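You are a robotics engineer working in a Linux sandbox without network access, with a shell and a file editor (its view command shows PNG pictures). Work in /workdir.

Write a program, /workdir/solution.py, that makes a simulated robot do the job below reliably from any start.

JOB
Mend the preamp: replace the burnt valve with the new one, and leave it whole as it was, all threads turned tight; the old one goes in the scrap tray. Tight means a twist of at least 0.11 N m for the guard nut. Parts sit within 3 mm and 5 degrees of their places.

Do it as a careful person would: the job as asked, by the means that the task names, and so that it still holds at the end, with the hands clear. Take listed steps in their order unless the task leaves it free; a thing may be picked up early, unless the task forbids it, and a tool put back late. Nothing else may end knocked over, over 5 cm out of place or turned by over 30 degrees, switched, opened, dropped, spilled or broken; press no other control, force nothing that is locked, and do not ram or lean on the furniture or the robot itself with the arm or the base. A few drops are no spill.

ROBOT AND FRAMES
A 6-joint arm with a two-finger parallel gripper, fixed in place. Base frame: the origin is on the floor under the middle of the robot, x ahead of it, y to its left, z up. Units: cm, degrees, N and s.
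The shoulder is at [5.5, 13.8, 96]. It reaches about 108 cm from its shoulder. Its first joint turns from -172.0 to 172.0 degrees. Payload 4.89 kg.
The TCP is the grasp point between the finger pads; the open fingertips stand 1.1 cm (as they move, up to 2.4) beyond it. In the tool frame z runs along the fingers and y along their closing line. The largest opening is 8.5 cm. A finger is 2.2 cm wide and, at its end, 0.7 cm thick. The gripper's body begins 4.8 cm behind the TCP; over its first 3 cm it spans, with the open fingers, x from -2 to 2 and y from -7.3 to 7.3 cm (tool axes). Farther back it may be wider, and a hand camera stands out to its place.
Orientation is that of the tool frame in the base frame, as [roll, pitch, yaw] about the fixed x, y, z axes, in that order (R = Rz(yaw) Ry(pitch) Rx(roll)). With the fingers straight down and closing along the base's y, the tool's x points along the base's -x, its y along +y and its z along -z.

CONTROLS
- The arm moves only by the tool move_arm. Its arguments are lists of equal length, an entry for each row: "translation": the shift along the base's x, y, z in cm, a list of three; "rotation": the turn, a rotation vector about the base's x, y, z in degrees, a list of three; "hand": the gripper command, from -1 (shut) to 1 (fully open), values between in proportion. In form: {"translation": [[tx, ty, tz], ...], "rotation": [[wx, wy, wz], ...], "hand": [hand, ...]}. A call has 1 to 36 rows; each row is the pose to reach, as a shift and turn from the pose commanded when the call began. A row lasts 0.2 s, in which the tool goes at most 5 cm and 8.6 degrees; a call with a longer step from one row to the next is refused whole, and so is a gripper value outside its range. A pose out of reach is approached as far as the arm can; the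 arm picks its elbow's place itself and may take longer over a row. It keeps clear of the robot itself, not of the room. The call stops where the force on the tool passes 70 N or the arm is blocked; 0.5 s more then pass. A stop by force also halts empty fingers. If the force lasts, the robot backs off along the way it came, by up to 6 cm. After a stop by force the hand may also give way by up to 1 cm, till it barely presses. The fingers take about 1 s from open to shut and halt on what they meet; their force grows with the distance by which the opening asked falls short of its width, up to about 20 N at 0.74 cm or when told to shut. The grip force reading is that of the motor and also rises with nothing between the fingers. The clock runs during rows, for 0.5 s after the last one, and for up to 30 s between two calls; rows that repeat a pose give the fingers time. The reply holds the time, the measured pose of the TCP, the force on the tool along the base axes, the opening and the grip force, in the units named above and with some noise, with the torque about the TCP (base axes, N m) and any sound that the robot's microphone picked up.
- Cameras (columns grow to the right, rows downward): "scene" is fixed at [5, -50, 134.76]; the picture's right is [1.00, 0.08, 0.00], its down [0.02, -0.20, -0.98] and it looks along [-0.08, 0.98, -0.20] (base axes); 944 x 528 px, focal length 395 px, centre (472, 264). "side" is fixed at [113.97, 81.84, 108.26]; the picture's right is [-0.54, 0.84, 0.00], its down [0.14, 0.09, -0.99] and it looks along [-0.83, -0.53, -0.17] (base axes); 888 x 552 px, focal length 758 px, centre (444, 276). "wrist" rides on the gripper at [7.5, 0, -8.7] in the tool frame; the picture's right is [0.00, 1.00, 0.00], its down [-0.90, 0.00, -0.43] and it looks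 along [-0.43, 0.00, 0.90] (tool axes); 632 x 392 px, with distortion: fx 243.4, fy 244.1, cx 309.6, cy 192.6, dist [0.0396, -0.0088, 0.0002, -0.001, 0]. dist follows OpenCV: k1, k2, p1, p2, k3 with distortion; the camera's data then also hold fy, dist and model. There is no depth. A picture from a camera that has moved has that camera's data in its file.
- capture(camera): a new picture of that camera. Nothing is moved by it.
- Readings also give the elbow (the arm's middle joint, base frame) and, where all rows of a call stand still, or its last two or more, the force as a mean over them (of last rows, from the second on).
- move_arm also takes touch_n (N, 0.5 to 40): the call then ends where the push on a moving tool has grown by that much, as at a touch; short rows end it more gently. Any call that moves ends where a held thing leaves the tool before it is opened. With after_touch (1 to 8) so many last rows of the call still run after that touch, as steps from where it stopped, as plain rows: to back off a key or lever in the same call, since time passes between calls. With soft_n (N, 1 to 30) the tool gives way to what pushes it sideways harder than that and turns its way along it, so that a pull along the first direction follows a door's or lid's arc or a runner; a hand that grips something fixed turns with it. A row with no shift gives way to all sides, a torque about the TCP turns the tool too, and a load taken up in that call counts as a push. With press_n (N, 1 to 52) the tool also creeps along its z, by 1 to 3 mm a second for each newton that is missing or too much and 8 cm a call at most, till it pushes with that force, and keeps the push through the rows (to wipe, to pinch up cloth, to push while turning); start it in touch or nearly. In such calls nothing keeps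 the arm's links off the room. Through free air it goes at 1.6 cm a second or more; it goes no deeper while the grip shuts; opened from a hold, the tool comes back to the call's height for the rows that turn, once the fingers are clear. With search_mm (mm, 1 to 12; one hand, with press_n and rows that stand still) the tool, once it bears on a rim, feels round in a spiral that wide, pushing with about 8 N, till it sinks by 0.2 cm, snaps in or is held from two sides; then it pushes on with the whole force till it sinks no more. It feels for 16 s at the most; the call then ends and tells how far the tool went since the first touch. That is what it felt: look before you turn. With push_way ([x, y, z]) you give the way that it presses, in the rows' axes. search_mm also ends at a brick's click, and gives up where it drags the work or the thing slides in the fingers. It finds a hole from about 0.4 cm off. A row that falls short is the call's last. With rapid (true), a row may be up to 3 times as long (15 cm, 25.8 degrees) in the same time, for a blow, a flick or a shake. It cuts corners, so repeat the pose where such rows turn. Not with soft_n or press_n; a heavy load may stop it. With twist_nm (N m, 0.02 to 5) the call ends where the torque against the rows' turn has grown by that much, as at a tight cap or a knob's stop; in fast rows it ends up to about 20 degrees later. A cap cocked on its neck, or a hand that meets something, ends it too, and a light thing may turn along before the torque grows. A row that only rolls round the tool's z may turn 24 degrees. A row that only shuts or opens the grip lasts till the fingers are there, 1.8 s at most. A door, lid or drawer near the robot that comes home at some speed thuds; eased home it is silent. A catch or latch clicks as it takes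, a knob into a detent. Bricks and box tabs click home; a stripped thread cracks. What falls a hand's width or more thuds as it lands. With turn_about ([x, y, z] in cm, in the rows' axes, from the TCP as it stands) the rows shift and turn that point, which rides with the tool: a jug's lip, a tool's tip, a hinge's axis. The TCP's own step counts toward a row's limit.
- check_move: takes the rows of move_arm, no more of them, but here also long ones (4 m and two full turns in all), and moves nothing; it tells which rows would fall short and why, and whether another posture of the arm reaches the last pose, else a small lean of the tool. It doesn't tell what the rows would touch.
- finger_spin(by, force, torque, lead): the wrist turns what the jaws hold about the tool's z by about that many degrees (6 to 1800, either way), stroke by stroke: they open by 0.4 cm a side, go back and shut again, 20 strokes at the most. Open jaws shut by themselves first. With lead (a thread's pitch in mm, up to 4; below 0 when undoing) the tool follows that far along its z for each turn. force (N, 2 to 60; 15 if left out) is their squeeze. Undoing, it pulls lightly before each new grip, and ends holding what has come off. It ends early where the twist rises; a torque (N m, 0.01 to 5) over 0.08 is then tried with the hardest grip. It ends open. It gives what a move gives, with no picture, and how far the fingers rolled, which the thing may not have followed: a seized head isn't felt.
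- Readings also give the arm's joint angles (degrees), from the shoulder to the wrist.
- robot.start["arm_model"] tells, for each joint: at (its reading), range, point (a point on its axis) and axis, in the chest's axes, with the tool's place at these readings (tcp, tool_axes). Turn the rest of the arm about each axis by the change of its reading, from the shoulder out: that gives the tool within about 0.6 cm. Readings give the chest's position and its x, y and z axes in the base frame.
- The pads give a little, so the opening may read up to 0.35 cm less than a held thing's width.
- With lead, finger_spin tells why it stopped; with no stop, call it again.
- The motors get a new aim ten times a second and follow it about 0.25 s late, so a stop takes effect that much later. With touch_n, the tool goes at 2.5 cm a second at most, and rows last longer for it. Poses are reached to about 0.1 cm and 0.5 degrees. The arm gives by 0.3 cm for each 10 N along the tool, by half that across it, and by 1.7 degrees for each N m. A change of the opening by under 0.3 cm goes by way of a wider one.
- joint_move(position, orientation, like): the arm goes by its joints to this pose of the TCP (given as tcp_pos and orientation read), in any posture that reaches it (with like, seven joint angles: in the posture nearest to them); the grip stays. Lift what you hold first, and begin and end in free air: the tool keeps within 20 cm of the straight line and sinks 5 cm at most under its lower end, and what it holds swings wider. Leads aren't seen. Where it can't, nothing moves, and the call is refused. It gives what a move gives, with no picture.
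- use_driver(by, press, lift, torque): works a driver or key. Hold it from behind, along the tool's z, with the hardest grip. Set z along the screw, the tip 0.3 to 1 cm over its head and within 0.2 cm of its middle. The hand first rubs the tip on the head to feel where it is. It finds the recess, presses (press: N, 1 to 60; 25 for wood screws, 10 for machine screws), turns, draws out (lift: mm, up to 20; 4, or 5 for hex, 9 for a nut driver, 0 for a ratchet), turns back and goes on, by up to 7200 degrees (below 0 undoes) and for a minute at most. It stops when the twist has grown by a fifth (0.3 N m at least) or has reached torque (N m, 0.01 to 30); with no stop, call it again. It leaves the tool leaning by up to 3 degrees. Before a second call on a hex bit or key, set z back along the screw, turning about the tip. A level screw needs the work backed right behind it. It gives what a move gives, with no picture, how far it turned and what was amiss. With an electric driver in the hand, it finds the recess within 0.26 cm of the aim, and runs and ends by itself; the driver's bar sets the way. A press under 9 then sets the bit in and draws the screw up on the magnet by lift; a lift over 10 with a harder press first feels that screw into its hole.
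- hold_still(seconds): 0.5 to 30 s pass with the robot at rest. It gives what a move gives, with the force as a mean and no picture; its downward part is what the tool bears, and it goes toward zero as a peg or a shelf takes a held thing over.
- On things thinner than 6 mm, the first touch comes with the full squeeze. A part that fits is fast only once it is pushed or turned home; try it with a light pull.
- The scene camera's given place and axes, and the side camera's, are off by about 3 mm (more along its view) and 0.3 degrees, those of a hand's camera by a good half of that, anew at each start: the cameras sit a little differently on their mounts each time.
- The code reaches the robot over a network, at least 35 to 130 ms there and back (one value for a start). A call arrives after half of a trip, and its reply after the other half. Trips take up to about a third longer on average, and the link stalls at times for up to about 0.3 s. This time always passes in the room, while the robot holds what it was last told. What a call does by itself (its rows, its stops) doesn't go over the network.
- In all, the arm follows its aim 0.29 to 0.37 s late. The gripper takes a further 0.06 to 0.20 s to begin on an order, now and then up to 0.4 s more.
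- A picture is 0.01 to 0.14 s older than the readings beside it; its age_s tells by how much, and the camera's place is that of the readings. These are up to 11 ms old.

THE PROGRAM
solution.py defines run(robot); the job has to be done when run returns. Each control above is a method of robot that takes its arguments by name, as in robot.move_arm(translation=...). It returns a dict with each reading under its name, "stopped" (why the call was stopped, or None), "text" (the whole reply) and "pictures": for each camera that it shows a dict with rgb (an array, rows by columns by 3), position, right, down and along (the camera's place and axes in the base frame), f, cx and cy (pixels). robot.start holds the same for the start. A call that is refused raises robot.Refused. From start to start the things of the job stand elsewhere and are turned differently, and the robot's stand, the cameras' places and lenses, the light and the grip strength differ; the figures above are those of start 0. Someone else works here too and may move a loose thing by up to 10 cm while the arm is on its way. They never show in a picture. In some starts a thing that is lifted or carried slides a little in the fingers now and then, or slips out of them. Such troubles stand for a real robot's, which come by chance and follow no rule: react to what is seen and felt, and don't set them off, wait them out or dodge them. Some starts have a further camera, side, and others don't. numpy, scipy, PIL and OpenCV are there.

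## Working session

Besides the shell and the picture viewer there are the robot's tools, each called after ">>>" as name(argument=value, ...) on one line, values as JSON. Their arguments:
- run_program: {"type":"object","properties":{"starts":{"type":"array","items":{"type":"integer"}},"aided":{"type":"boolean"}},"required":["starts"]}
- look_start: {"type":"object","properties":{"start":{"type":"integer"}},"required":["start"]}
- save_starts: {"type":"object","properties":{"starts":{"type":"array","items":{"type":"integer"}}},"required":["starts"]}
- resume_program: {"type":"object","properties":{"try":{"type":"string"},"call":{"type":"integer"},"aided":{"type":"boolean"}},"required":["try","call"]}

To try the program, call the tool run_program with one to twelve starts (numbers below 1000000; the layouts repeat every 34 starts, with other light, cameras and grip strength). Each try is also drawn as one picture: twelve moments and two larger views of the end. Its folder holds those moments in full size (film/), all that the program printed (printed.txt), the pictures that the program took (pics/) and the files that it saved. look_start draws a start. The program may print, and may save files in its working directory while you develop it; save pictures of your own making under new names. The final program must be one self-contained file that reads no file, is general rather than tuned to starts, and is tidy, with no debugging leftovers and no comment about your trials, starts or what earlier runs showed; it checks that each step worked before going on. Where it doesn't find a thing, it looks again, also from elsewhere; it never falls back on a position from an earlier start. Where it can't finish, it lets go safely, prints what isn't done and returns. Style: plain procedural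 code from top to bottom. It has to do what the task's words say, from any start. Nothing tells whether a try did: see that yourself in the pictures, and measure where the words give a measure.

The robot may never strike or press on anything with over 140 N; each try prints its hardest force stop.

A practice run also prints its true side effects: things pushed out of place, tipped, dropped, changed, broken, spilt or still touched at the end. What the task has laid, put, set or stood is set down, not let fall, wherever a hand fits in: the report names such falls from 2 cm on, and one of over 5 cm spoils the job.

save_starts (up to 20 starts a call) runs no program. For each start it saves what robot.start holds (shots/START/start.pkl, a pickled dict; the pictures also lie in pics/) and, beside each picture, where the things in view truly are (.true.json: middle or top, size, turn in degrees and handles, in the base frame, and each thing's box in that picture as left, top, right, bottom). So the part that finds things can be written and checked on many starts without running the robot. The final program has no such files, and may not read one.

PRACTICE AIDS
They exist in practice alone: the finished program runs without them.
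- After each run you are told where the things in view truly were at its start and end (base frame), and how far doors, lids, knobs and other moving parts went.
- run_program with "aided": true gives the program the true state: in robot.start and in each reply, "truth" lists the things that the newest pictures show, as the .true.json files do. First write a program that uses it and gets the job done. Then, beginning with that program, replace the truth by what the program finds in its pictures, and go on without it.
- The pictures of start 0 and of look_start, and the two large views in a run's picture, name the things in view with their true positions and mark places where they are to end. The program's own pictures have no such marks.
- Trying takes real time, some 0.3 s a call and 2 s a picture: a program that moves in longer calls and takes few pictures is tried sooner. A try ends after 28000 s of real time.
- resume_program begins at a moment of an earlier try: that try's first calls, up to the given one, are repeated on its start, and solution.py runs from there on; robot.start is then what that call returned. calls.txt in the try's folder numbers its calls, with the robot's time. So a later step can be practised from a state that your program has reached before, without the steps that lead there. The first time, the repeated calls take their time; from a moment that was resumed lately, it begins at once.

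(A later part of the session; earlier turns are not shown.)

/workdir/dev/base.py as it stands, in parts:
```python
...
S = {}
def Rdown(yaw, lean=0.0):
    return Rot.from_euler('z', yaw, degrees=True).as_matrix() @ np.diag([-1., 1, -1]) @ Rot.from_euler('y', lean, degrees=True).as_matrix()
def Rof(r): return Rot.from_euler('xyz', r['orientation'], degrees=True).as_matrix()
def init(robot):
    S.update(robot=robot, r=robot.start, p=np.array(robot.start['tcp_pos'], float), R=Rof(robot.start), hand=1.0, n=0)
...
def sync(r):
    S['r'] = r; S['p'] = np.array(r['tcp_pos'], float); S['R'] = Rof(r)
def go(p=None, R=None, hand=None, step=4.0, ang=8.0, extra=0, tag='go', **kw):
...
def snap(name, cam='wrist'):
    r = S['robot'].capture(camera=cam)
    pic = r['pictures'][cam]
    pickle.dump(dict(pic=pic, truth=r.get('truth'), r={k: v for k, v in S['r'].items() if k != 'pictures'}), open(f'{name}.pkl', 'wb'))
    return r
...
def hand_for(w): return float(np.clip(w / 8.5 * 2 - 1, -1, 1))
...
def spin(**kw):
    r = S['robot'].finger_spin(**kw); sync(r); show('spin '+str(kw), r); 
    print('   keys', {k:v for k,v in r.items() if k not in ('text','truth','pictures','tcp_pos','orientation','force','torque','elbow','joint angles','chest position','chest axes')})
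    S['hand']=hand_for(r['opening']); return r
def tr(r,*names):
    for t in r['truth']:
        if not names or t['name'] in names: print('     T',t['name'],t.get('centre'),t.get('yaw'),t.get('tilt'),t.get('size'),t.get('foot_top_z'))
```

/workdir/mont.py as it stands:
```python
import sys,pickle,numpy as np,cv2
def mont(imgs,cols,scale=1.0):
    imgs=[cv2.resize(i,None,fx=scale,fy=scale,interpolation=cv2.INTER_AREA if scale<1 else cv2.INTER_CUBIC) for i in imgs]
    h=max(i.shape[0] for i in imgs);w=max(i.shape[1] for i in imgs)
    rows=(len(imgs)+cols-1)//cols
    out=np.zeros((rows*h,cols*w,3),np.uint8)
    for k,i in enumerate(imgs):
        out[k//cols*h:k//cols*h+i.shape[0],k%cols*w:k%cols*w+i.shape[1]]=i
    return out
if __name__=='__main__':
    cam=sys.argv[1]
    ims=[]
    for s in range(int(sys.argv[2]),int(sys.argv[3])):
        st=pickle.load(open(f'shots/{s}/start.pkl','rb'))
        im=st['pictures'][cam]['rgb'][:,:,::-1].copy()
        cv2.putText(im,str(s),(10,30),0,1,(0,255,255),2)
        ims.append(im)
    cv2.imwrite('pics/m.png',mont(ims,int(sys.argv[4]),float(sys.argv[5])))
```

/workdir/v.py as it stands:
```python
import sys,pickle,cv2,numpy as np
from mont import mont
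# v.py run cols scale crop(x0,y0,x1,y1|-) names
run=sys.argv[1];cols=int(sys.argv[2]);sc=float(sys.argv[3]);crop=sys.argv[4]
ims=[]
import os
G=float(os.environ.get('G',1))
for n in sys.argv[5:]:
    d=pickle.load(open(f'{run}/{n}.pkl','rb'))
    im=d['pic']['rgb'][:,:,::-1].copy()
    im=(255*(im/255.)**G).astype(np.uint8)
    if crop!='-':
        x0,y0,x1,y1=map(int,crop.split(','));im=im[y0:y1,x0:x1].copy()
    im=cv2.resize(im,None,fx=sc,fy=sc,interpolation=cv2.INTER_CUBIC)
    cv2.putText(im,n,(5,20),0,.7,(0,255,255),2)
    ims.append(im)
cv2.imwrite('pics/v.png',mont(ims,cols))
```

```bash
cd /workdir; cat $(ls -d runs/* | tail -1)/printed.txt
```

```text
## go t: 2.0 | tcp_pos: [74.88, 25.08, 99.77] | orientation: [-179.8, 0.0, -169.2] | force: [0.8, -0.8, -0.5] | torque: [-0.01, 0.02, 0.0] | opening: 8.56 | grasp_force: 0.0
## go t: 4.6 | tcp_pos: [75.13, 25.08, 79.95] | orientation: [-179.9, 0.2, -169.2] | force: [-0.6, 0.8, 1.2] | mean force: [0.53, 0.19, -0.2] | torque: [-0.01, 0.02, 0.0] | opening: 8.56 | grasp_force: 0.1
## touch 8.5 t: 8.5 | tcp_pos: [74.99, 24.96, 77.08] | orientation: [-179.9, 0.2, -169.2] | force: [-0.1, 0.7, 0.5] | torque: [0.01, 0.02, -0.02] | opening: 8.56 | grasp_force: 0.7 | stopped in row 17: the force on the tool changed by as much as was asked; the commanded pose now lies on the row's line, as far along as the tool got
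## hold t: 9.6 | tcp_pos: [74.99, 24.96, 77.09] | orientation: [-179.9, 0.2, -169.2] | force: [0.2, 0.1, 0.6] | mean force: [0.03, 0.06, 0.16] | torque: [0.05, 0.0, -0.01] | opening: 8.56 | grasp_force: 0.4
## go t: 10.5 | tcp_pos: [74.98, 24.97, 79.94] | orientation: [-179.9, 0.2, -169.2] | force: [0.0, -0.2, 0.6] | torque: [0.01, 0.01, -0.01] | opening: 8.56 | grasp_force: 0.0
## go t: 12.7 | tcp_pos: [74.98, 24.97, 79.95] | orientation: [-179.9, 0.2, -169.2] | force: [0.2, 0.1, -0.4] | mean force: [0.01, 0.06, -0.12] | torque: [0.02, 0.03, -0.02] | opening: 5.54 | grasp_force: 0.1
## touch 5.5 t: 15.8 | tcp_pos: [74.98, 25.02, 77.98] | orientation: [-179.9, 0.2, -169.2] | force: [0.3, 0.3, 0.4] | torque: [-0.04, -0.01, -0.02] | opening: 5.54 | grasp_force: 0.2 | stopped in row 13: the force on the tool changed by as much as was asked; the commanded pose now lies on the row's line, as far along as the tool got
## hold t: 16.9 | tcp_pos: [74.98, 25.03, 77.98] | orientation: [-179.9, 0.2, -169.2] | force: [0.5, -1.7, 0.1] | mean force: [-0.03, 0.17, 0.19] | torque: [0.03, 0.0, -0.02] | opening: 5.54 | grasp_force: 0.0
## go t: 17.8 | tcp_pos: [75.08, 25.03, 79.99] | orientation: [-179.9, 0.3, -169.2] | force: [0.0, 0.0, -0.2] | torque: [-0.02, 0.01, -0.03] | opening: 5.54 | grasp_force: 0.0
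## go t: 20.0 | tcp_pos: [75.08, 25.03, 79.98] | orientation: [-179.9, 0.2, -168.7] | force: [0.4, 0.5, -0.2] | mean force: [0.04, 0.14, 0.15] | torque: [0.03, 0.01, -0.03] | opening: 3.07 | grasp_force: 0.1
## touch 3.0 t: 22.8 | tcp_pos: [75.06, 25.04, 78.34] | orientation: [-179.9, 0.2, -168.7] | force: [-0.2, -1.1, 0.5] | torque: [-0.02, -0.04, 0.02] | opening: 3.07 | grasp_force: 0.0 | stopped in row 11: the force on the tool changed by as much as was asked; the commanded pose now lies on the row's line, as far along as the tool got
## hold t: 23.9 | tcp_pos: [75.06, 25.04, 78.35] | orientation: [-179.9, 0.2, -168.7] | force: [-0.3, 0.6, -0.5] | mean force: [0.12, 0.1, 0.01] | torque: [-0.01, 0.01, 0.01] | opening: 3.07 | grasp_force: 0.0
## go t: 24.8 | tcp_pos: [75.04, 24.94, 80.07] | orientation: [-179.9, 0.3, -168.7] | force: [-0.9, 0.0, -0.6] | torque: [-0.01, 0.03, 0.0] | opening: 3.07 | grasp_force: 0.1
## go t: 26.8 | tcp_pos: [74.95, 24.91, 80.06] | orientation: [-179.9, 0.2, -169.2] | force: [-0.3, -0.3, 0.0] | mean force: [0.07, -0.1, -0.08] | torque: [-0.04, 0.01, -0.03] | opening: 2.05 | grasp_force: 0.1
## touch 2.0 t: 29.4 | tcp_pos: [74.95, 25.01, 78.4] | orientation: [-179.9, 0.2, -169.2] | force: [-0.6, -0.1, 0.4] | torque: [0.03, 0.0, 0.01] | opening: 2.05 | grasp_force: 0.0 | stopped in row 10: the force on the tool changed by as much as was asked; the commanded pose now lies on the row's line, as far along as the tool got
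## hold t: 30.5 | tcp_pos: [74.95, 25.01, 78.41] | orientation: [-179.9, 0.2, -169.2] | force: [0.5, 0.2, -0.8] | mean force: [-0.32, -0.14, 0.33] | torque: [-0.02, -0.02, 0.01] | opening: 2.05 | grasp_force: 0.1
## go t: 31.5 | tcp_pos: [75.04, 25.03, 80.09] | orientation: [-179.9, 0.3, -169.2] | force: [-0.8, 0.2, -0.9] | torque: [-0.01, -0.01, 0.01] | opening: 2.05 | grasp_force: 0.0
## go t: 33.7 | tcp_pos: [75.05, 25.05, 80.02] | orientation: [-179.9, -0.1, -168.9] | force: [-0.4, 0.2, -0.4] | mean force: [-0.01, -0.03, -0.15] | torque: [0.01, -0.02, -0.01] | opening: 0.0 | grasp_force: 14.5
## touch 0 t: 36.4 | tcp_pos: [75.04, 25.04, 78.4] | orientation: [-179.9, -0.1, -168.9] | force: [0.4, -0.7, 1.1] | torque: [0.02, -0.01, 0.03] | opening: 0.0 | grasp_force: 14.8 | stopped in row 11: the force on the tool changed by as much as was asked; the commanded pose now lies on the row's line, as far along as the tool got
## hold t: 37.5 | tcp_pos: [75.06, 24.95, 78.39] | orientation: [-179.9, -0.1, -168.9] | force: [0.0, 0.4, 0.5] | mean force: [0.07, -0.02, -0.07] | torque: [-0.02, -0.02, -0.01] | opening: 0.0 | grasp_force: 14.8
## go t: 38.5 | tcp_pos: [74.99, 24.93, 79.98] | orientation: [-179.9, -0.1, -168.9] | force: [0.9, 0.2, 0.2] | torque: [-0.03, 0.02, 0.01] | opening: 0.0 | grasp_force: 14.7
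## go t: 40.0 | tcp_pos: [74.91, 24.93, 95.18] | orientation: [-179.9, -0.1, -168.9] | force: [-0.2, -0.9, -1.3] | torque: [0.02, 0.03, 0.0] | opening: 2.98 | grasp_force: 0.0
## go t: 41.8 | tcp_pos: [61.79, 39.8, 94.8] | orientation: [-179.8, 0.0, -168.9] | force: [-0.2, 0.1, 0.3] | torque: [-0.02, -0.04, 0.0] | opening: 2.98 | grasp_force: 0.0
## go t: 43.5 | tcp_pos: [61.92, 39.91, 89.0] | orientation: [-179.9, -0.1, -168.9] | force: [-0.3, 0.1, 0.4] | mean force: [0.03, 0.5, -0.36] | torque: [-0.02, -0.01, -0.03] | opening: 2.98 | grasp_force: 0.1
## spin {'by': -360, 'force': 20, 'lead': -0.8} t: 81.2 | tcp_pos: [61.9, 39.86, 89.13] | orientation: [-179.7, 0.0, -169.1] | force: [0.3, 0.3, -0.4] | mean force: [0.05, 0.02, 0.08] | torque: [-0.02, 0.01, 0.0] | opening: 2.57 | grasp_force: 0.1 | fingers rolled: -360.0 | strokes: 4
   keys {'stopped': None, 't': 81.2, 'mean force': [0.05, 0.02, 0.08], 'opening': 2.57, 'grasp_force': 0.1, 'fingers rolled': -360.0, 'strokes': 4}
     T guard nut [60.5, 46.9, 87.1] -79.0 0 [1.7, 1.7, 1.2] [86.5, 87.7]
     T guard nut [61.9, 39.8, 87.2] -79.0 0 [1.7, 1.7, 1.2] [86.6, 87.8]
## spin {'by': -360, 'force': 20, 'lead': -0.8} t: 119.1 | tcp_pos: [61.89, 39.87, 89.21] | orientation: [-179.2, 0.0, -169.3] | force: [-0.3, -0.1, -0.3] | mean force: [-0.16, -0.12, -0.17] | torque: [0.02, 0.01, 0.04] | opening: 2.57 | grasp_force: 0.2 | fingers rolled: -360.0 | strokes: 4
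   keys {'stopped': None, 't': 119.1, 'mean force': [-0.16, -0.12, -0.17], 'opening': 2.57, 'grasp_force': 0.2, 'fingers rolled': -360.0, 'strokes': 4}
     T guard nut [60.5, 46.9, 87.1] -79.0 0 [1.7, 1.7, 1.2] [86.5, 87.7]
     T guard nut [61.9, 39.8, 87.3] -79.0 0 [1.7, 1.7, 1.2] [86.7, 87.9]
## spin {'by': -360, 'force': 20, 'lead': -0.8} t: 156.8 | tcp_pos: [61.94, 39.87, 89.25] | orientation: [-179.3, -0.1, -169.5] | force: [0.3, -0.2, 0.2] | mean force: [-0.05, 0.14, 0.07] | torque: [0.0, 0.02, -0.02] | opening: 2.57 | grasp_force: 0.1 | fingers rolled: -360.0 | strokes: 4
   keys {'stopped': None, 't': 156.8, 'mean force': [-0.05, 0.14, 0.07], 'opening': 2.57, 'grasp_force': 0.1, 'fingers rolled': -360.0, 'strokes': 4}
     T guard nut [60.5, 46.9, 87.1] -78.0 0 [1.7, 1.7, 1.2] [86.5, 87.7]
     T guard nut [61.9, 39.8, 87.3] -81.0 0 [1.7, 1.7, 1.2] [86.7, 87.9]
## spin {'by': -360, 'force': 20, 'lead': -0.8} t: 194.8 | tcp_pos: [61.94, 39.85, 89.33] | orientation: [-179.5, 0.0, -169.4] | force: [-0.2, 0.1, 0.7] | mean force: [0.07, -0.15, 0.06] | torque: [0.01, 0.02, 0.0] | opening: 2.57 | grasp_force: 0.1 | fingers rolled: -360.0 | strokes: 4
   keys {'stopped': None, 't': 194.8, 'mean force': [0.07, -0.15, 0.06], 'opening': 2.57, 'grasp_force': 0.1, 'fingers rolled': -360.0, 'strokes': 4}
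     T guard nut [60.5, 46.9, 87.1] -78.0 0 [1.7, 1.7, 1.2] [86.5, 87.7]
     T guard nut [61.9, 39.8, 87.4] -82.0 0 [1.7, 1.7, 1.2] [86.8, 88.0]
```

```bash
cd /workdir; cat > dev/e3.py <<'E'
def run(robot):
    init(robot); S['hand']=hand_for(S['r']['opening'])
    for k in range(4):
        r=spin(by=-1080,force=20,lead=-0.8)
        q=snap(f'c{k}'); tr(q,'guard nut')
        if r['opening']<2: break
    go(S['p']+[0,0,3],hand=-1); q=snap('d0'); tr(q,'guard nut')
E
cat dev/base.py dev/e3.py > solution.py; tail -3 runs/004_start0/calls.txt
```

```text
32 156.9 s capture
33 194.8 s finger_spin
34 194.9 s capture
```

>>> resume_program(try="runs/004_start0", call=33, aided=true)

```text
start 0: the program ran to its end; ended at 260 s after 4 calls; force stops 0; side effects: pa nut1 is still touched; picture: runs/005_start0/film.png
truly, at the start (base frame, cm): valve preamp middle [60.1, 46.7, 81.6], turned -79.0 degrees; valve shield middle [61.2, 43.4, 82.8], turned -79.0 degrees; valve guard middle [61.2, 43.4, 83.2], turned -79.0 degrees; new valve middle [71.9, 39.1, 79.2], turned -59.0 degrees; guard nut middle [60.5, 46.9, 87.1], turned -79.0 degrees; guard nut middle [61.9, 39.8, 87.1], turned -79.0 degrees; scrap top [42.7, 60.4, 76.4], turned -56.0 degrees; valve holder middle [73.8, 40.3, 76.6], turned -59.0 degrees
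truly, at the end (base frame, cm): valve preamp middle [60.1, 46.7, 81.6], turned -79.0 degrees; valve shield middle [61.2, 43.4, 82.8], turned -79.0 degrees; valve guard middle [61.2, 43.4, 83.2], turned -79.0 degrees; new valve middle [71.9, 39.1, 79.2], turned -59.0 degrees; guard nut middle [60.5, 46.9, 87.1], turned -78.0 degrees; guard nut middle [61.9, 39.9, 91.1], turned 77.0 degrees; scrap top [42.7, 60.4, 76.4], turned -56.0 degrees; valve holder middle [73.8, 40.3, 76.6], turned -59.0 degrees; tool drawer middle [66.8, 43.5, 62.3], slid to 0.0 (shut 0.0, open 32.0); scrap tray middle [42.7, 60.4, 77.1], turned -56.0 degrees; pliers middle [63.5, 74.2, 76.8], turned -17.0 degrees; open pedal shell middle [84.5, 69.7, 77.8], turned -69.0 degrees; pedal circuit board middle [96.5, 61.2, 77.0], turned -41.0 degrees
truly, parts that move: tool drawer slides from 0 (shut) to 320 (open) mm: 0 at the start, 0 to 0 on the way, 0 at the end
## spin {'by': -1080, 'force': 20, 'lead': -0.8} t: 258.8 | tcp_pos: [61.86, 39.85, 90.06] | orientation: [179.6, 0.6, -9.4] | force: [0.5, 0.4, -0.4] | torque: [0.02, 0.0, 0.03] | opening: 1.67 | grasp_force: 19.9 | fingers rolled: -880.0 | strokes: 6 | stopped: it has come off its thread and is still held
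   keys {'stopped': 'it has come off its thread and is still held', 't': 258.8, 'opening': 1.67, 'grasp_force': 19.9, 'fingers rolled': -880.0, 'strokes': 6}
     T guard nut [60.5, 46.9, 87.1] -78.0 0 [1.7, 1.7, 1.2] [86.5, 87.7]
     T guard nut [61.9, 39.8, 88.1] 77.0 1 [1.7, 1.7, 1.2] [87.5, 88.7]
## go t: 259.9 | tcp_pos: [61.83, 39.93, 93.12] | orientation: [179.6, 0.6, -9.4] | force: [-0.3, 0.4, 0.0] | torque: [0.0, 0.01, -0.01] | opening: 1.67 | grasp_force: 20.0
     T guard nut [60.5, 46.9, 87.1] -78.0 0 [1.7, 1.7, 1.2] [86.5, 87.7]
     T guard nut [61.9, 39.9, 91.1] 77.0 1 [1.7, 1.7, 1.2] [90.5, 91.8]
```

```bash
cd /workdir; cat $(ls -d runs/* | tail -1)/printed.txt
```

```text
## spin {'by': -1080, 'force': 20, 'lead': -0.8} t: 258.8 | tcp_pos: [61.86, 39.85, 90.06] | orientation: [179.6, 0.6, -9.4] | force: [0.5, 0.4, -0.4] | torque: [0.02, 0.0, 0.03] | opening: 1.67 | grasp_force: 19.9 | fingers rolled: -880.0 | strokes: 6 | stopped: it has come off its thread and is still held
   keys {'stopped': 'it has come off its thread and is still held', 't': 258.8, 'opening': 1.67, 'grasp_force': 19.9, 'fingers rolled': -880.0, 'strokes': 6}
     T guard nut [60.5, 46.9, 87.1] -78.0 0 [1.7, 1.7, 1.2] [86.5, 87.7]
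     T guard nut [61.9, 39.8, 88.1] 77.0 1 [1.7, 1.7, 1.2] [87.5, 88.7]
## go t: 259.9 | tcp_pos: [61.83, 39.93, 93.12] | orientation: [179.6, 0.6, -9.4] | force: [-0.3, 0.4, 0.0] | torque: [0.0, 0.01, -0.01] | opening: 1.67 | grasp_force: 20.0
     T guard nut [60.5, 46.9, 87.1] -78.0 0 [1.7, 1.7, 1.2] [86.5, 87.7]
     T guard nut [61.9, 39.9, 91.1] 77.0 1 [1.7, 1.7, 1.2] [90.5, 91.8]
```

```bash
cd /workdir; cat >> dev/base.py <<'E'
def show(tag, r):
    t=r['text']
    keep=[l for l in t.split('\n') if not l.startswith(('chest','elbow','joint'))]
    s=' | '.join(keep).replace('the force on the tool changed by as much as was asked; the commanded pose now lies on the row\'s line, as far along as the tool got','TOUCH').replace('orientation','o').replace('tcp_pos','p').replace('grasp_force','g').replace('opening','w')
    if tag!='go' or r['stopped'] or 'sound' in t: print('#', tag, s)
def spin(**kw):
    r = S['robot'].finger_spin(**kw); sync(r); show('spin '+str(list(kw.values())), r)
    S['hand']=hand_for(r['opening']) if r['grasp_force']<5 else -1; return r
def hold(s=0.5):
    r=S['robot'].hold_still(seconds=s); show('hold',r); return r
E
cat > dev/e4.py <<'E'
def run(robot):
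    init(robot); S['hand']=-1
    yaw=11
    go(S['p']+[0,0,6]); go([80,22,95],Rdown(yaw)); go([80,22,79.5]); go([80,22,78],touch_n=2,step=.2,tag='down'); go(hand=hand_for(3),extra=1); go([80,22,95])
    go([60.5,46.95,95]); go([60.5,46.95,89.1],extra=2)
    for k in range(4):
        r=spin(by=-1800,force=20,lead=-0.8)
        q=snap(f'c{k}'); tr(q,'guard nut')
        if r['opening']<2: break
    go(S['p']+[0,0,6]); go([83,19,95],Rdown(yaw)); go([83,19,79.5]); go([83,19,78],touch_n=2,step=.2,tag='down'); go(hand=hand_for(3),extra=1); go([83,19,95])
    go([61.2,43.4,95],Rdown(yaw+90),hand=hand_for(7)); snap('d0')
    go([61.2,43.4,86.5],extra=1); snap('d1')
    go(hand=-1,extra=2,tag='grip')
    for k in range(4):
        go(S['p']+[0,0,2.5],step=.5,tag='lift'); 
    q=snap('d2'); tr(q,'valve guard')
    go([78,32,97]); go([88,26,97]); go([88,26,83.5]); go([88,26,81],touch_n=3,step=.2,tag='down'); go(hand=hand_for(7),extra=1); go([88,26,97])
    go([61.2,43.4,97],Rdown(yaw),hand=1); snap('d3')
    go([61.2,43.4,90]); q=snap('d4'); tr(q)
    go([61.2,43.4,90],Rdown(yaw+90)); snap('d5')
    go([61.2,43.4,90],Rdown(yaw)); go([57,42.5,88],Rdown(yaw,-30)); snap('d6'); snap('d7','side')
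    go([61.2,43.4,90],Rdown(yaw))
E
cat dev/base.py dev/e4.py > solution.py; tail -3 runs/005_start0/calls.txt
```

```text
35 258.8 s capture
36 259.9 s move_arm
37 260.0 s capture
```

>>> resume_program(try="runs/005_start0", call=36, aided=true)

```text
start 0: the program ran to its end; ended at 520 s after 47 calls; force stops 0; side effects: none; picture: runs/006_start0/film.png
truly, at the start (base frame, cm): valve preamp middle [60.1, 46.7, 81.6], turned -79.0 degrees; valve shield middle [61.2, 43.4, 82.8], turned -79.0 degrees; valve guard middle [61.2, 43.4, 83.2], turned -79.0 degrees; new valve middle [71.9, 39.1, 79.2], turned -59.0 degrees; guard nut middle [60.5, 46.9, 87.1], turned -79.0 degrees; guard nut middle [61.9, 39.8, 87.1], turned -79.0 degrees; scrap top [42.7, 60.4, 76.4], turned -56.0 degrees; valve holder middle [73.8, 40.3, 76.6], turned -59.0 degrees
truly, at the end (base frame, cm): valve preamp middle [60.1, 46.7, 81.6], turned -79.0 degrees; valve shield middle [61.2, 43.4, 82.8], turned -79.0 degrees; valve guard middle [88.0, 26.0, 79.3], turned -79.0 degrees; new valve middle [71.9, 39.1, 79.2], turned -59.0 degrees; guard nut middle [83.0, 19.0, 76.6], turned -84.0 degrees; guard nut middle [80.0, 22.0, 76.6], turned -82.0 degrees; burnt valve middle [61.2, 43.4, 82.7], turned -79.0 degrees; scrap top [42.7, 60.4, 76.4], turned -56.0 degrees; valve holder middle [73.8, 40.3, 76.6], turned -59.0 degrees; tool drawer middle [66.8, 43.5, 62.3], slid to 0.0 (shut 0.0, open 32.0); scrap tray middle [42.7, 60.4, 77.1], turned -56.0 degrees; pliers middle [63.5, 74.2, 76.8], turned -17.0 degrees; open pedal shell middle [84.5, 69.7, 77.8], turned -69.0 degrees; pedal circuit board middle [96.5, 61.2, 77.0], turned -41.0 degrees
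truly, parts that move: tool drawer slides from 0 (shut) to 320 (open) mm: 0 at the start, 0 to 0 on the way, 0 at the end
 [0.7, 0.0, 0.0] | torque: [-0.01, -0.02, 0.03] | w: 1.67 | g: 20.1 | fingers rolled: -540.0 | strokes: 4 | stopped: it has come off its thread and is still held
     T guard nut [60.5, 46.9, 88.1] 86.0 2 [1.7, 1.7, 1.2] [87.4, 88.7]
     T guard nut [80.0, 22.0, 76.6] -82.0 0 [1.7, 1.7, 1.2] [76.0, 77.2]
# down t: 475.8 | p: [83.02, 18.99, 78.66] | o: [-179.8, 0.0, -168.9] | force: [-0.5, 0.3, 1.3] | torque: [0.0, 0.0, 0.02] | w: 1.67 | g: 20.1 | stopped in row 7: TOUCH
# grip t: 486.1 | p: [61.19, 43.31, 86.55] | o: [-179.8, -0.1, -79.0] | force: [-0.6, 0.4, -0.5] | mean force: [0.07, 0.07, -0.08] | torque: [-0.06, 0.0, 0.0] | w: 4.78 | g: 19.9
# lift t: 487.9 | p: [61.21, 43.35, 88.99] | o: [-179.8, -0.1, -79.0] | force: [-0.4, 0.3, -1.1] | torque: [0.01, -0.02, 0.01] | w: 4.78 | g: 19.7
# lift t: 489.7 | p: [61.24, 43.34, 91.52] | o: [-179.8, -0.1, -79.0] | force: [0.3, 0.0, -1.2] | torque: [-0.01, 0.02, 0.0] | w: 4.78 | g: 19.7
# lift t: 491.4 | p: [61.18, 43.43, 94.0] | o: [-179.8, -0.1, -79.0] | force: [-0.3, -0.6, -1.6] | torque: [-0.03, 0.02, 0.01] | w: 4.78 | g: 20.3
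# lift t: 493.2 | p: [61.22, 43.32, 96.54] | o: [-179.8, -0.1, -79.0] | force: [0.0, 0.0, -1.1] | torque: [0.01, -0.03, 0.0] | w: 4.78 | g: 19.5
     T valve guard [61.2, 43.4, 93.2] -79.0 0 [9.2, 4.8, 6.6] [89.9, 96.5]
# down t: 502.1 | p: [88.05, 25.97, 82.64] | o: [-179.9, -0.1, -79.1] | force: [-0.1, -0.1, 1.2] | torque: [-0.06, -0.07, -0.03] | w: 4.78 | g: 19.2 | stopped in row 7: TOUCH
     T valve preamp [60.1, 46.7, 81.6] -79.0 0 [17.0, 8.8, 11.3] [76.0, 87.3]
     T valve shield [61.2, 43.4, 82.8] -79.0 0 [2.9, 2.9, 5.8] [79.9, 85.7]
     T valve guard [88.0, 26.0, 79.3] -79.0 0 [9.2, 4.8, 6.6] [76.0, 82.6]
     T new valve [71.9, 39.1, 79.2] -59.0 0 [2.1, 2.1, 5.2] [76.6, 81.8]
     T guard nut [83.0, 19.0, 76.6] -84.0 0 [1.7, 1.7, 1.2] [76.0, 77.2]
     T guard nut [80.0, 22.0, 76.6] -82.0 0 [1.7, 1.7, 1.2] [76.0, 77.2]
     T burnt valve [61.2, 43.4, 82.7] -79.0 0 [2.1, 2.1, 5.2] [80.1, 85.3]
     T scrap None -56.0 None [8.9, 6.9] None
     T valve holder [73.8, 40.3, 76.6] -59.0 0 [3.6, 8.0, 1.2] [76.0, 77.2]
     T tool drawer [66.8, 43.5, 62.3] None None None None
     T scrap tray [42.7, 60.4, 77.1] -56.0 0 [9.5, 7.5, 2.2] [76.0, 78.2]
     T pliers [63.5, 74.2, 76.8] -17.0 1 [17.3, 4.0, 1.6] [75.8, 77.7]
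     T open pedal shell [84.5, 69.7, 77.8] -69.0 0 [6.6, 12.0, 3.6] [76.0, 79.6]
     T pedal circuit board [96.5, 61.2, 77.0] -41.0 0 [9.0, 6.0, 2.0] [76.0, 78.0]
```

```bash
cd /workdir; R=$(ls -d runs/* | tail -1); head -c 2500 $R/printed.txt; G=0.7 python3 v.py $R 3 1.5 110,20,520,300 d1 d2 d3 d4 d5 d6
```

```text
# down t: 269.2 | p: [79.98, 21.98, 78.59] | o: [180.0, -0.1, -168.7] | force: [0.4, -0.2, 0.1] | torque: [0.03, 0.03, 0.03] | w: 1.69 | g: 19.9 | stopped in row 7: TOUCH
# spin [-1800, 20, -0.8] t: 343.6 | p: [60.49, 46.88, 89.3] | o: [-179.6, -0.3, 1.1] | force: [0.5, -0.1, -0.4] | mean force: [-0.25, -0.05, -0.08] | torque: [0.02, -0.02, 0.01] | w: 2.61 | g: 0.1 | fingers rolled: -890.0 | strokes: 6
     T guard nut [60.5, 46.9, 87.3] 91.0 0 [1.7, 1.7, 1.2] [86.7, 87.9]
     T guard nut [80.0, 22.0, 76.6] -82.0 0 [1.7, 1.7, 1.2] [76.0, 77.2]
# spin [-1800, 20, -0.8] t: 419.9 | p: [60.46, 46.8, 89.56] | o: [-178.9, 0.4, 1.0] | force: [0.0, 0.3, -0.4] | mean force: [-0.09, 0.03, -0.06] | torque: [-0.04, 0.01, -0.01] | w: 2.61 | g: 0.0 | fingers rolled: -900.0 | strokes: 6
     T guard nut [60.5, 46.9, 87.5] -91.0 0 [1.7, 1.7, 1.2] [86.9, 88.1]
     T guard nut [80.0, 22.0, 76.6] -82.0 0 [1.7, 1.7, 1.2] [76.0, 77.2]
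# spin [-1800, 20, -0.8] t: 465.9 | p: [60.49, 46.87, 90.12] | o: [-179.3, 0.6, 0.9] | force: [0.7, 0.0, 0.0] | torque: [-0.01, -0.02, 0.03] | w: 1.67 | g: 20.1 | fingers rolled: -540.0 | strokes: 4 | stopped: it has come off its thread and is still held
     T guard nut [60.5, 46.9, 88.1] 86.0 2 [1.7, 1.7, 1.2] [87.4, 88.7]
     T guard nut [80.0, 22.0, 76.6] -82.0 0 [1.7, 1.7, 1.2] [76.0, 77.2]
# down t: 475.8 | p: [83.02, 18.99, 78.66] | o: [-179.8, 0.0, -168.9] | force: [-0.5, 0.3, 1.3] | torque: [0.0, 0.0, 0.02] | w: 1.67 | g: 20.1 | stopped in row 7: TOUCH
# grip t: 486.1 | p: [61.19, 43.31, 86.55] | o: [-179.8, -0.1, -79.0] | force: [-0.6, 0.4, -0.5] | mean force: [0.07, 0.07, -0.08] | torque: [-0.06, 0.0, 0.0] | w: 4.78 | g: 19.9
# lift t: 487.9 | p: [61.21, 43.35, 88.99] | o: [-179.8, -0.1, -79.0] | force: [-0.4, 0.3, -1.1] | torque: [0.01, -0.02, 0.01] | w: 4.78 | g: 19.7
# lift t: 489.7 | p: [61.24, 43.34, 91.52] | o: [-179.8, -0.1, -79.0] | force: [0.3, 0.0, -1.2] | torque: [-0.01, 0.02, 0.0] | w: 4.78 | g: 19.7
# lift t: 491.4 | p: [61.18, 43.43, 94.0] | o: [-179.8, -0.1, -79.0] | force: [-0.3, -0.6, -1.6] | torque: [-0.03, 0.02, 0.01] | w: 4.78 | g: 20.3
# lift t: 493.2 | p: [61.22, 43.32, 96.54] | o: [-179.8, -0.1, -79.0] | force: [0.0, 0.0, -1.1] | torque: [0.01, -0.03, 0.0] | w: 4.78 | g: 19.5
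     T valve guard [61.2, 43.4, 93.2] -79.0 0 [9.2, 4.8, 6.6] [89.9, 96.5]
# down t: 502.1 | p: [88.05, 25.97, 82.64] | o: [-179.9, -0.1, -79.1] | force: [-0.1, -0.1, 1.2] | torque: [-0.06, -0.07, -0.03] | w: 4.78 | g: 19.2 | stopped in r
```

View /workdir/pics/v.png

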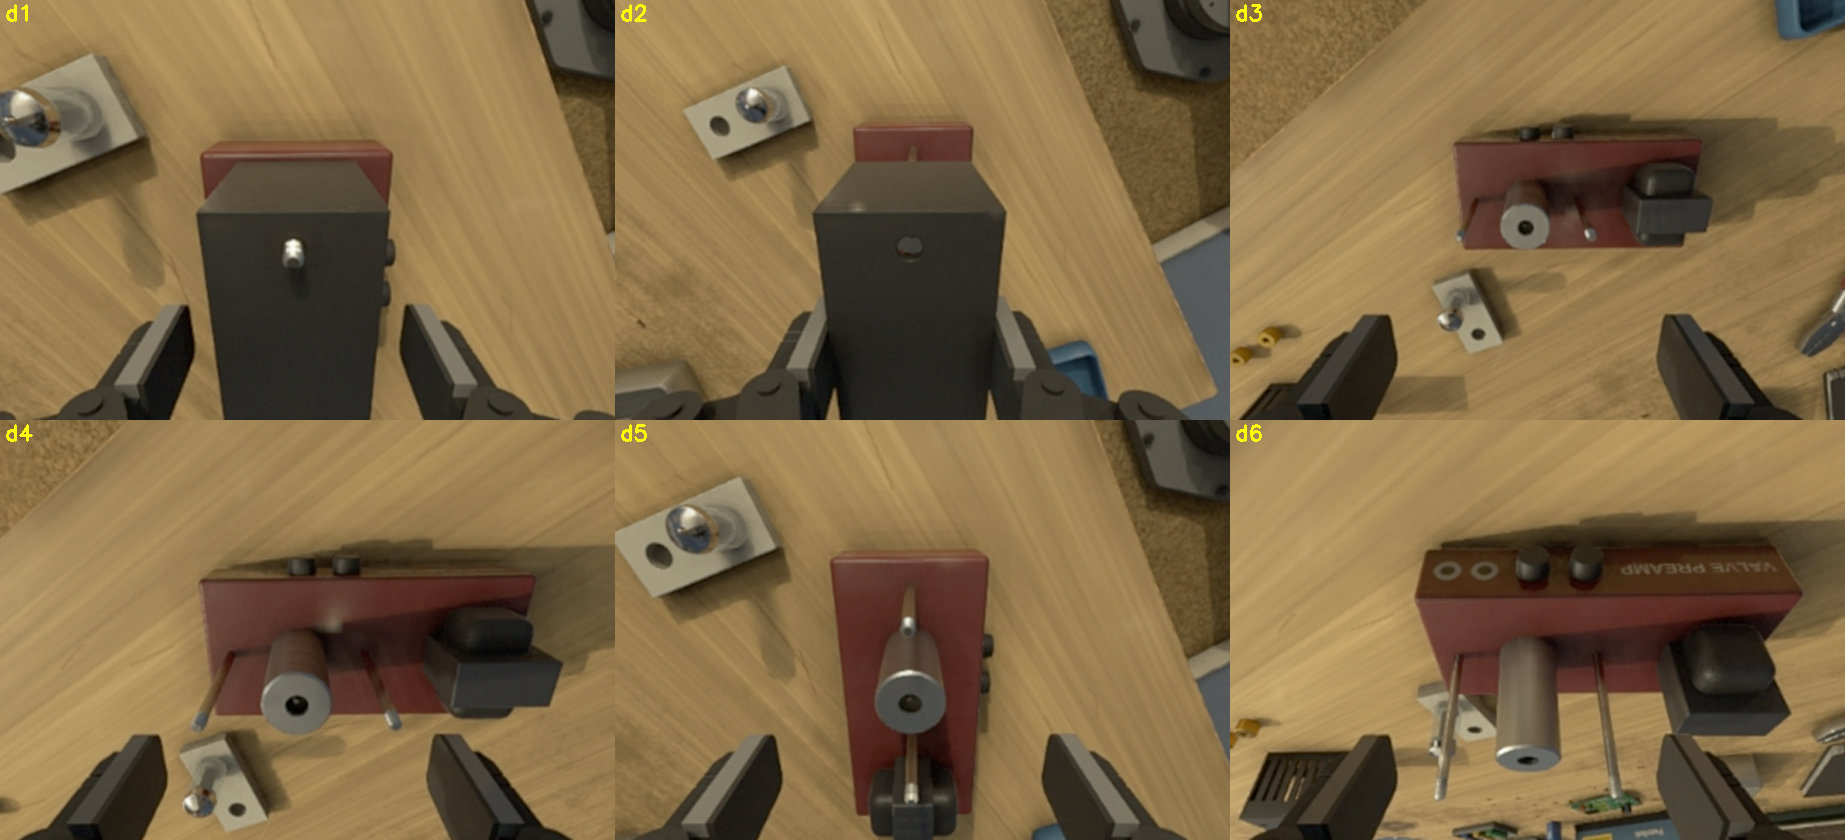

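```bash
cd /workdir; cat > dev/e5.py <<'E'
def run(robot):
    init(robot); S['hand']=1
    yaw=11
    go([61.2,43.4,92],Rdown(yaw+90),hand=hand_for(5))
    go([61.2,43.4,85.7],extra=1)
    go(hand=-1,extra=2,tag='grip'); hold(1)
    for k in range(5):
        r=go(S['p']+[0,0,.3],step=.1,tag='lift',touch_n=8,extra=3); 
        if r['stopped']: break
    q=snap('d2'); tr(q,'valve shield','valve preamp','burnt valve')
    if r['stopped']: return
    go(S['p']+[0,0,9],step=.5,touch_n=8,tag='up')
    q=snap('d3'); tr(q,'valve shield','valve preamp','burnt valve')
    go([76,27,96]); go([76,27,83]); go([76,27,80],touch_n=3,step=.2,tag='down'); go(hand=hand_for(5),extra=1); go([76,27,97])
    go([61.2,43.4,97],Rdown(yaw),hand=1)
    go([61.2,43.4,90]); q=snap('d4'); tr(q,'valve shield')
    go([61.2,43.4,90],Rdown(yaw+90)); snap('d5')
    go([61.2,43.4,90],Rdown(yaw)); go([57,42.5,88],Rdown(yaw,-30)); snap('d6'); snap('d7','side')
    go([61.2,43.4,90],Rdown(yaw))
E
cat dev/base.py dev/e5.py > solution.py; tail -1 runs/006_start0/calls.txt
```

```text
83 519.7 s move_arm
```

>>> resume_program(try="runs/006_start0", call=83, aided=true)

```text
start 0: the program ran to its end; ended at 564 s after 27 calls; force stops 0; side effects: none; picture: runs/007_start0/film.png
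truly, at the start (base frame, cm): valve preamp middle [60.1, 46.7, 81.6], turned -79.0 degrees; valve shield middle [61.2, 43.4, 82.8], turned -79.0 degrees; valve guard middle [61.2, 43.4, 83.2], turned -79.0 degrees; new valve middle [71.9, 39.1, 79.2], turned -59.0 degrees; guard nut middle [60.5, 46.9, 87.1], turned -79.0 degrees; guard nut middle [61.9, 39.8, 87.1], turned -79.0 degrees; scrap top [42.7, 60.4, 76.4], turned -56.0 degrees; valve holder middle [73.8, 40.3, 76.6], turned -59.0 degrees
truly, at the end (base frame, cm): valve preamp middle [60.1, 46.7, 81.6], turned -79.0 degrees; valve shield middle [75.9, 27.0, 78.9], turned -79.0 degrees; valve guard middle [88.0, 26.1, 79.3], turned -79.0 degrees; new valve middle [71.9, 39.1, 79.2], turned -59.0 degrees; guard nut middle [83.2, 19.0, 76.6], turned -82.0 degrees; guard nut middle [80.0, 22.0, 76.6], turned -82.0 degrees; burnt valve middle [61.2, 43.4, 82.7], turned -79.0 degrees; scrap top [42.7, 60.4, 76.4], turned -56.0 degrees; valve holder middle [73.8, 40.3, 76.6], turned -59.0 degrees; tool drawer middle [66.8, 43.5, 62.3], slid to 0.0 (shut 0.0, open 32.0); scrap tray middle [42.7, 60.4, 77.1], turned -56.0 degrees; pliers middle [63.5, 74.2, 76.8], turned -17.0 degrees; open pedal shell middle [84.5, 69.7, 77.8], turned -69.0 degrees; pedal circuit board middle [96.5, 61.2, 77.0], turned -41.0 degrees
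truly, parts that move: tool drawer slides from 0 (shut) to 320 (open) mm: 0 at the start, 0 to 0 on the way, 0 at the end
# grip t: 524.3 | p: [61.39, 43.35, 85.77] | o: [179.7, 0.0, -79.4] | force: [-2.2, -0.9, 1.3] | mean force: [-1.7, -0.33, 0.32] | torque: [-0.04, 0.17, -0.01] | w: 2.92 | g: 19.7 | heard: pop
# hold t: 525.9 | p: [61.39, 43.34, 85.77] | o: [179.7, 0.0, -79.4] | force: [-2.8, -0.7, 0.7] | mean force: [-2.29, -0.2, 0.34] | torque: [-0.02, 0.12, 0.0] | w: 2.92 | g: 20.0
# lift t: 527.9 | p: [61.35, 43.41, 86.06] | o: [179.9, -0.2, -79.4] | force: [-1.5, -1.9, -1.7] | mean force: [-0.97, -1.48, -0.71] | torque: [-0.14, 0.04, -0.02] | w: 2.86 | g: 19.8
# lift t: 529.8 | p: [61.29, 43.42, 86.3] | o: [179.9, -0.1, -79.4] | force: [0.2, -0.8, 0.5] | mean force: [-0.44, -0.97, -0.5] | torque: [-0.02, 0.02, 0.02] | w: 2.86 | g: 19.8
# lift t: 531.8 | p: [61.32, 43.43, 86.63] | o: [180.0, 0.0, -79.4] | force: [0.0, -0.3, -0.6] | mean force: [0.08, -0.02, -0.28] | torque: [0.01, 0.02, 0.03] | w: 2.86 | g: 20.2
# lift t: 533.7 | p: [61.32, 43.46, 86.99] | o: [180.0, -0.1, -79.4] | force: [-0.4, -0.3, -1.3] | mean force: [0.04, -0.13, -0.47] | torque: [0.02, 0.0, -0.02] | w: 2.86 | g: 19.2
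# lift t: 535.7 | p: [61.3, 43.47, 87.23] | o: [180.0, -0.1, -79.4] | force: [-0.5, -0.2, 0.0] | mean force: [0.1, 0.05, -0.13] | torque: [0.03, -0.02, -0.03] | w: 2.86 | g: 19.8
     T valve preamp [60.1, 46.7, 81.6] -79.0 0 [17.0, 8.8, 11.3] [76.0, 87.3]
     T valve shield [61.3, 43.5, 84.3] -79.0 1 [2.9, 2.9, 5.8] [81.3, 87.2]
# up t: 540.2 | p: [61.32, 43.46, 96.25] | o: [180.0, -0.1, -79.4] | force: [-0.9, 0.2, -0.4] | torque: [-0.01, 0.0, 0.01] | w: 2.86 | g: 19.5
     T valve preamp [60.1, 46.7, 81.6] -79.0 0 [17.0, 8.8, 11.3] [76.0, 87.3]
     T valve shield [61.3, 43.5, 93.3] -79.0 1 [2.9, 2.9, 5.8] [90.4, 96.2]
     T burnt valve [61.2, 43.4, 82.7] -79.0 0 [2.1, 2.1, 5.2] [80.1, 85.3]
# down t: 546.2 | p: [75.98, 26.98, 81.88] | o: [180.0, 0.0, -79.4] | force: [0.3, 0.0, 0.6] | torque: [-0.01, 0.01, 0.02] | w: 2.86 | g: 19.8 | stopped in row 8: TOUCH
     T valve shield [75.9, 27.0, 78.9] -79.0 0 [2.9, 2.9, 5.8] [76.0, 81.8]
```

```bash
cd /workdir; R=$(ls -d runs/* | tail -1); G=0.7 python3 v.py $R 3 2.6 190,100,430,300 d2 d3 d4 d5 d6
```

```text
(no output)
```

View /workdir/pics/v.png

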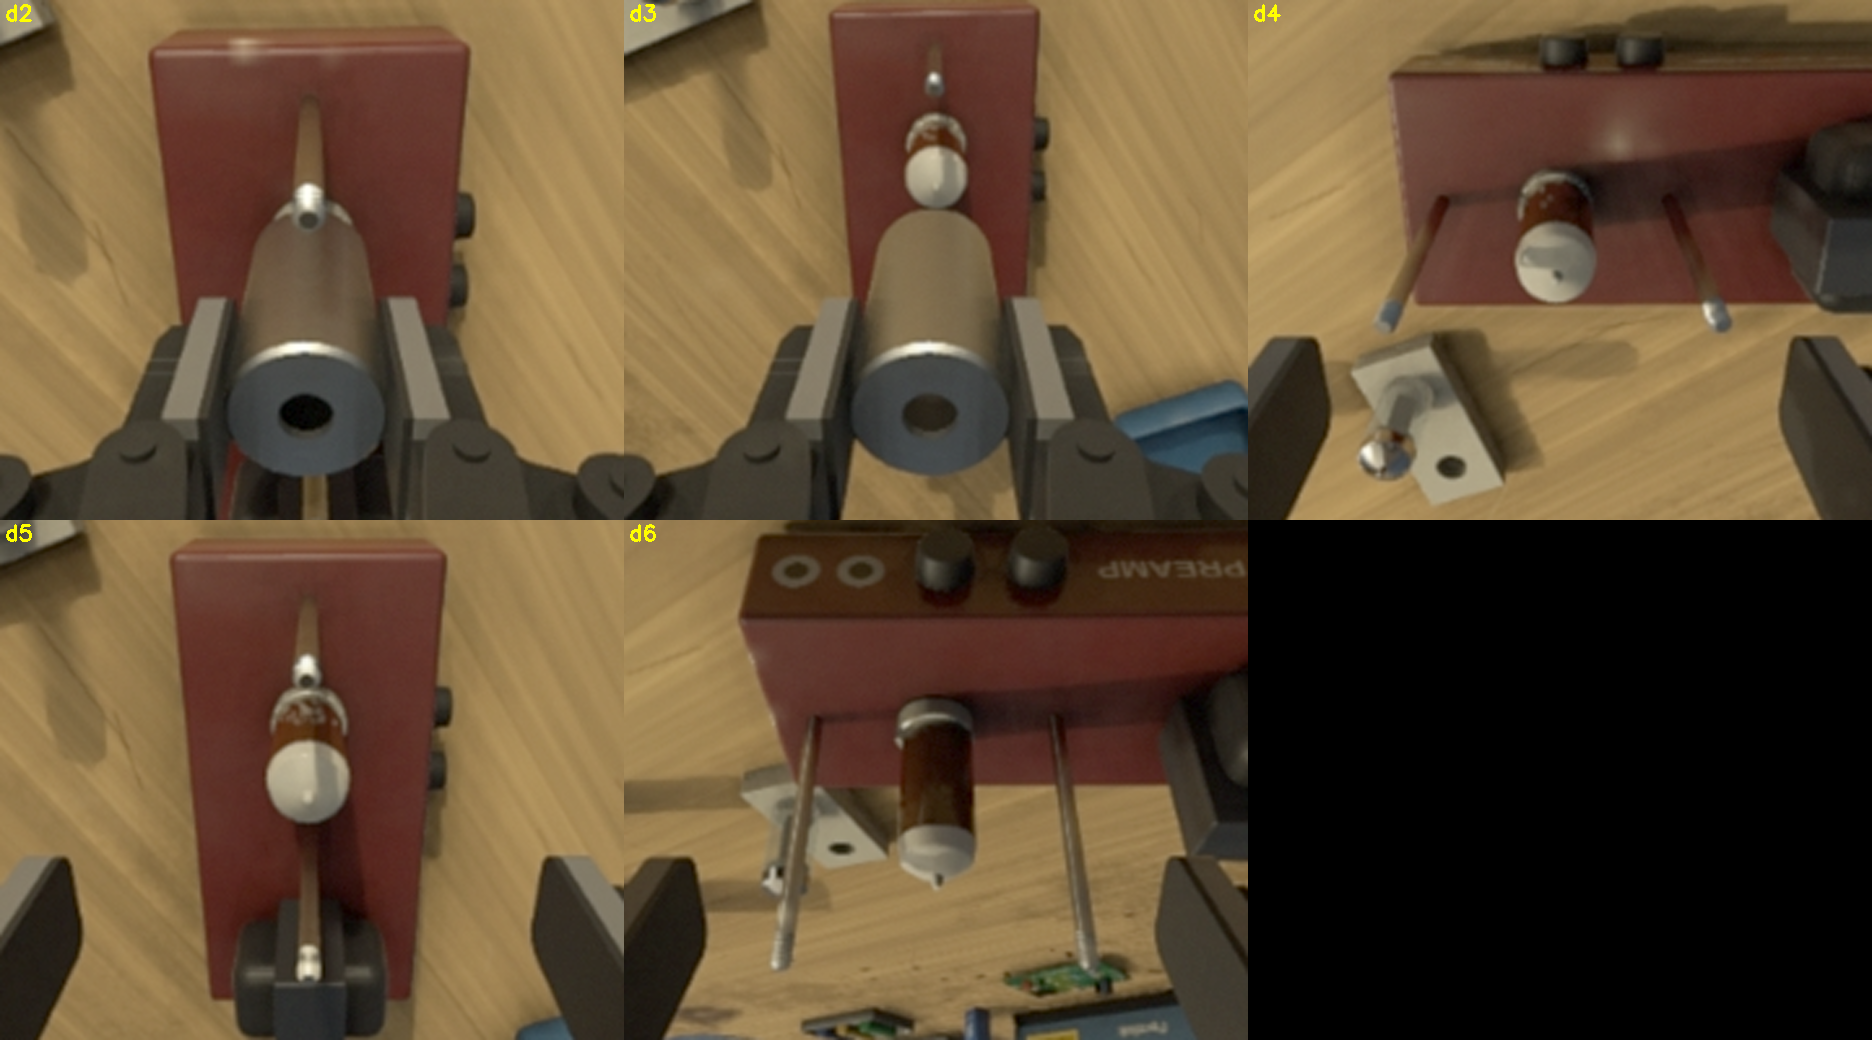

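```bash
cd /workdir; cat >> dev/base.py <<'E'
def settle(p,R=None,tol=0.03,n=4):
    R=S['R'] if R is None else R
    p=np.array(p,float)
    r=go(p,R,extra=2)
    for k in range(n):
        e=p-np.array(r['tcp_pos']); w=Rot.from_matrix(R@Rof(r).T).as_rotvec(degrees=True)
        print('   settle',e.round(2),w.round(2))
        if np.linalg.norm(e)<tol and np.linalg.norm(w)<.25: break
        r=go(S['p']+e,Rot.from_rotvec(w,degrees=True).as_matrix()@S['R'],extra=2)
    return r
E
cat > dev/e6.py <<'E'
def run(robot):
    init(robot); S['hand']=1
    yaw=11
    go([61.2,43.4,92],Rdown(yaw+90),hand=hand_for(4))
    settle([61.2,43.37,85.0])
    go(hand=-1,extra=2,tag='grip'); hold(1)
    for k in range(5):
        r=go(S['p']+[0,0,.25],step=.1,tag='lift',touch_n=12,extra=3); 
        if r['stopped']: break
    q=snap('d2'); tr(q,'valve preamp','burnt valve')
    if r['stopped']: return
    go(S['p']+[0,0,9],step=.5,touch_n=8,tag='up')
    q=snap('d3'); tr(q,'valve preamp','burnt valve'); snap('d3s','side')
    go([61.2,43.4,100],Rdown(yaw)); go([100,70,105],Rdown(yaw)) if 0 else None
    go([42.7,60.4,97]); go([42.7,60.4,83]); go([42.7,60.4,79],touch_n=2,step=.2,tag='down'); go(hand=hand_for(4),extra=1); go([42.7,60.4,97]); q=snap('d8');tr(q,'burnt valve')
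    go([61.2,43.4,97],Rdown(yaw),hand=1)
    go([61.2,43.4,90]); q=snap('d4'); 
    go([66,44.3,89.5]); q=snap('d9'); go([61.2,43.4,90]);
    go([61.2,43.4,90],Rdown(yaw+90)); snap('d5')
    go([61.2,43.4,90],Rdown(yaw)); go([57,42.5,86],Rdown(yaw,-30)); snap('d6'); snap('d7','side')
    go([61.2,43.4,92],Rdown(yaw))
E
cat dev/base.py dev/e6.py > solution.py; tail -1 runs/007_start0/calls.txt
```

```text
110 563.6 s move_arm
```

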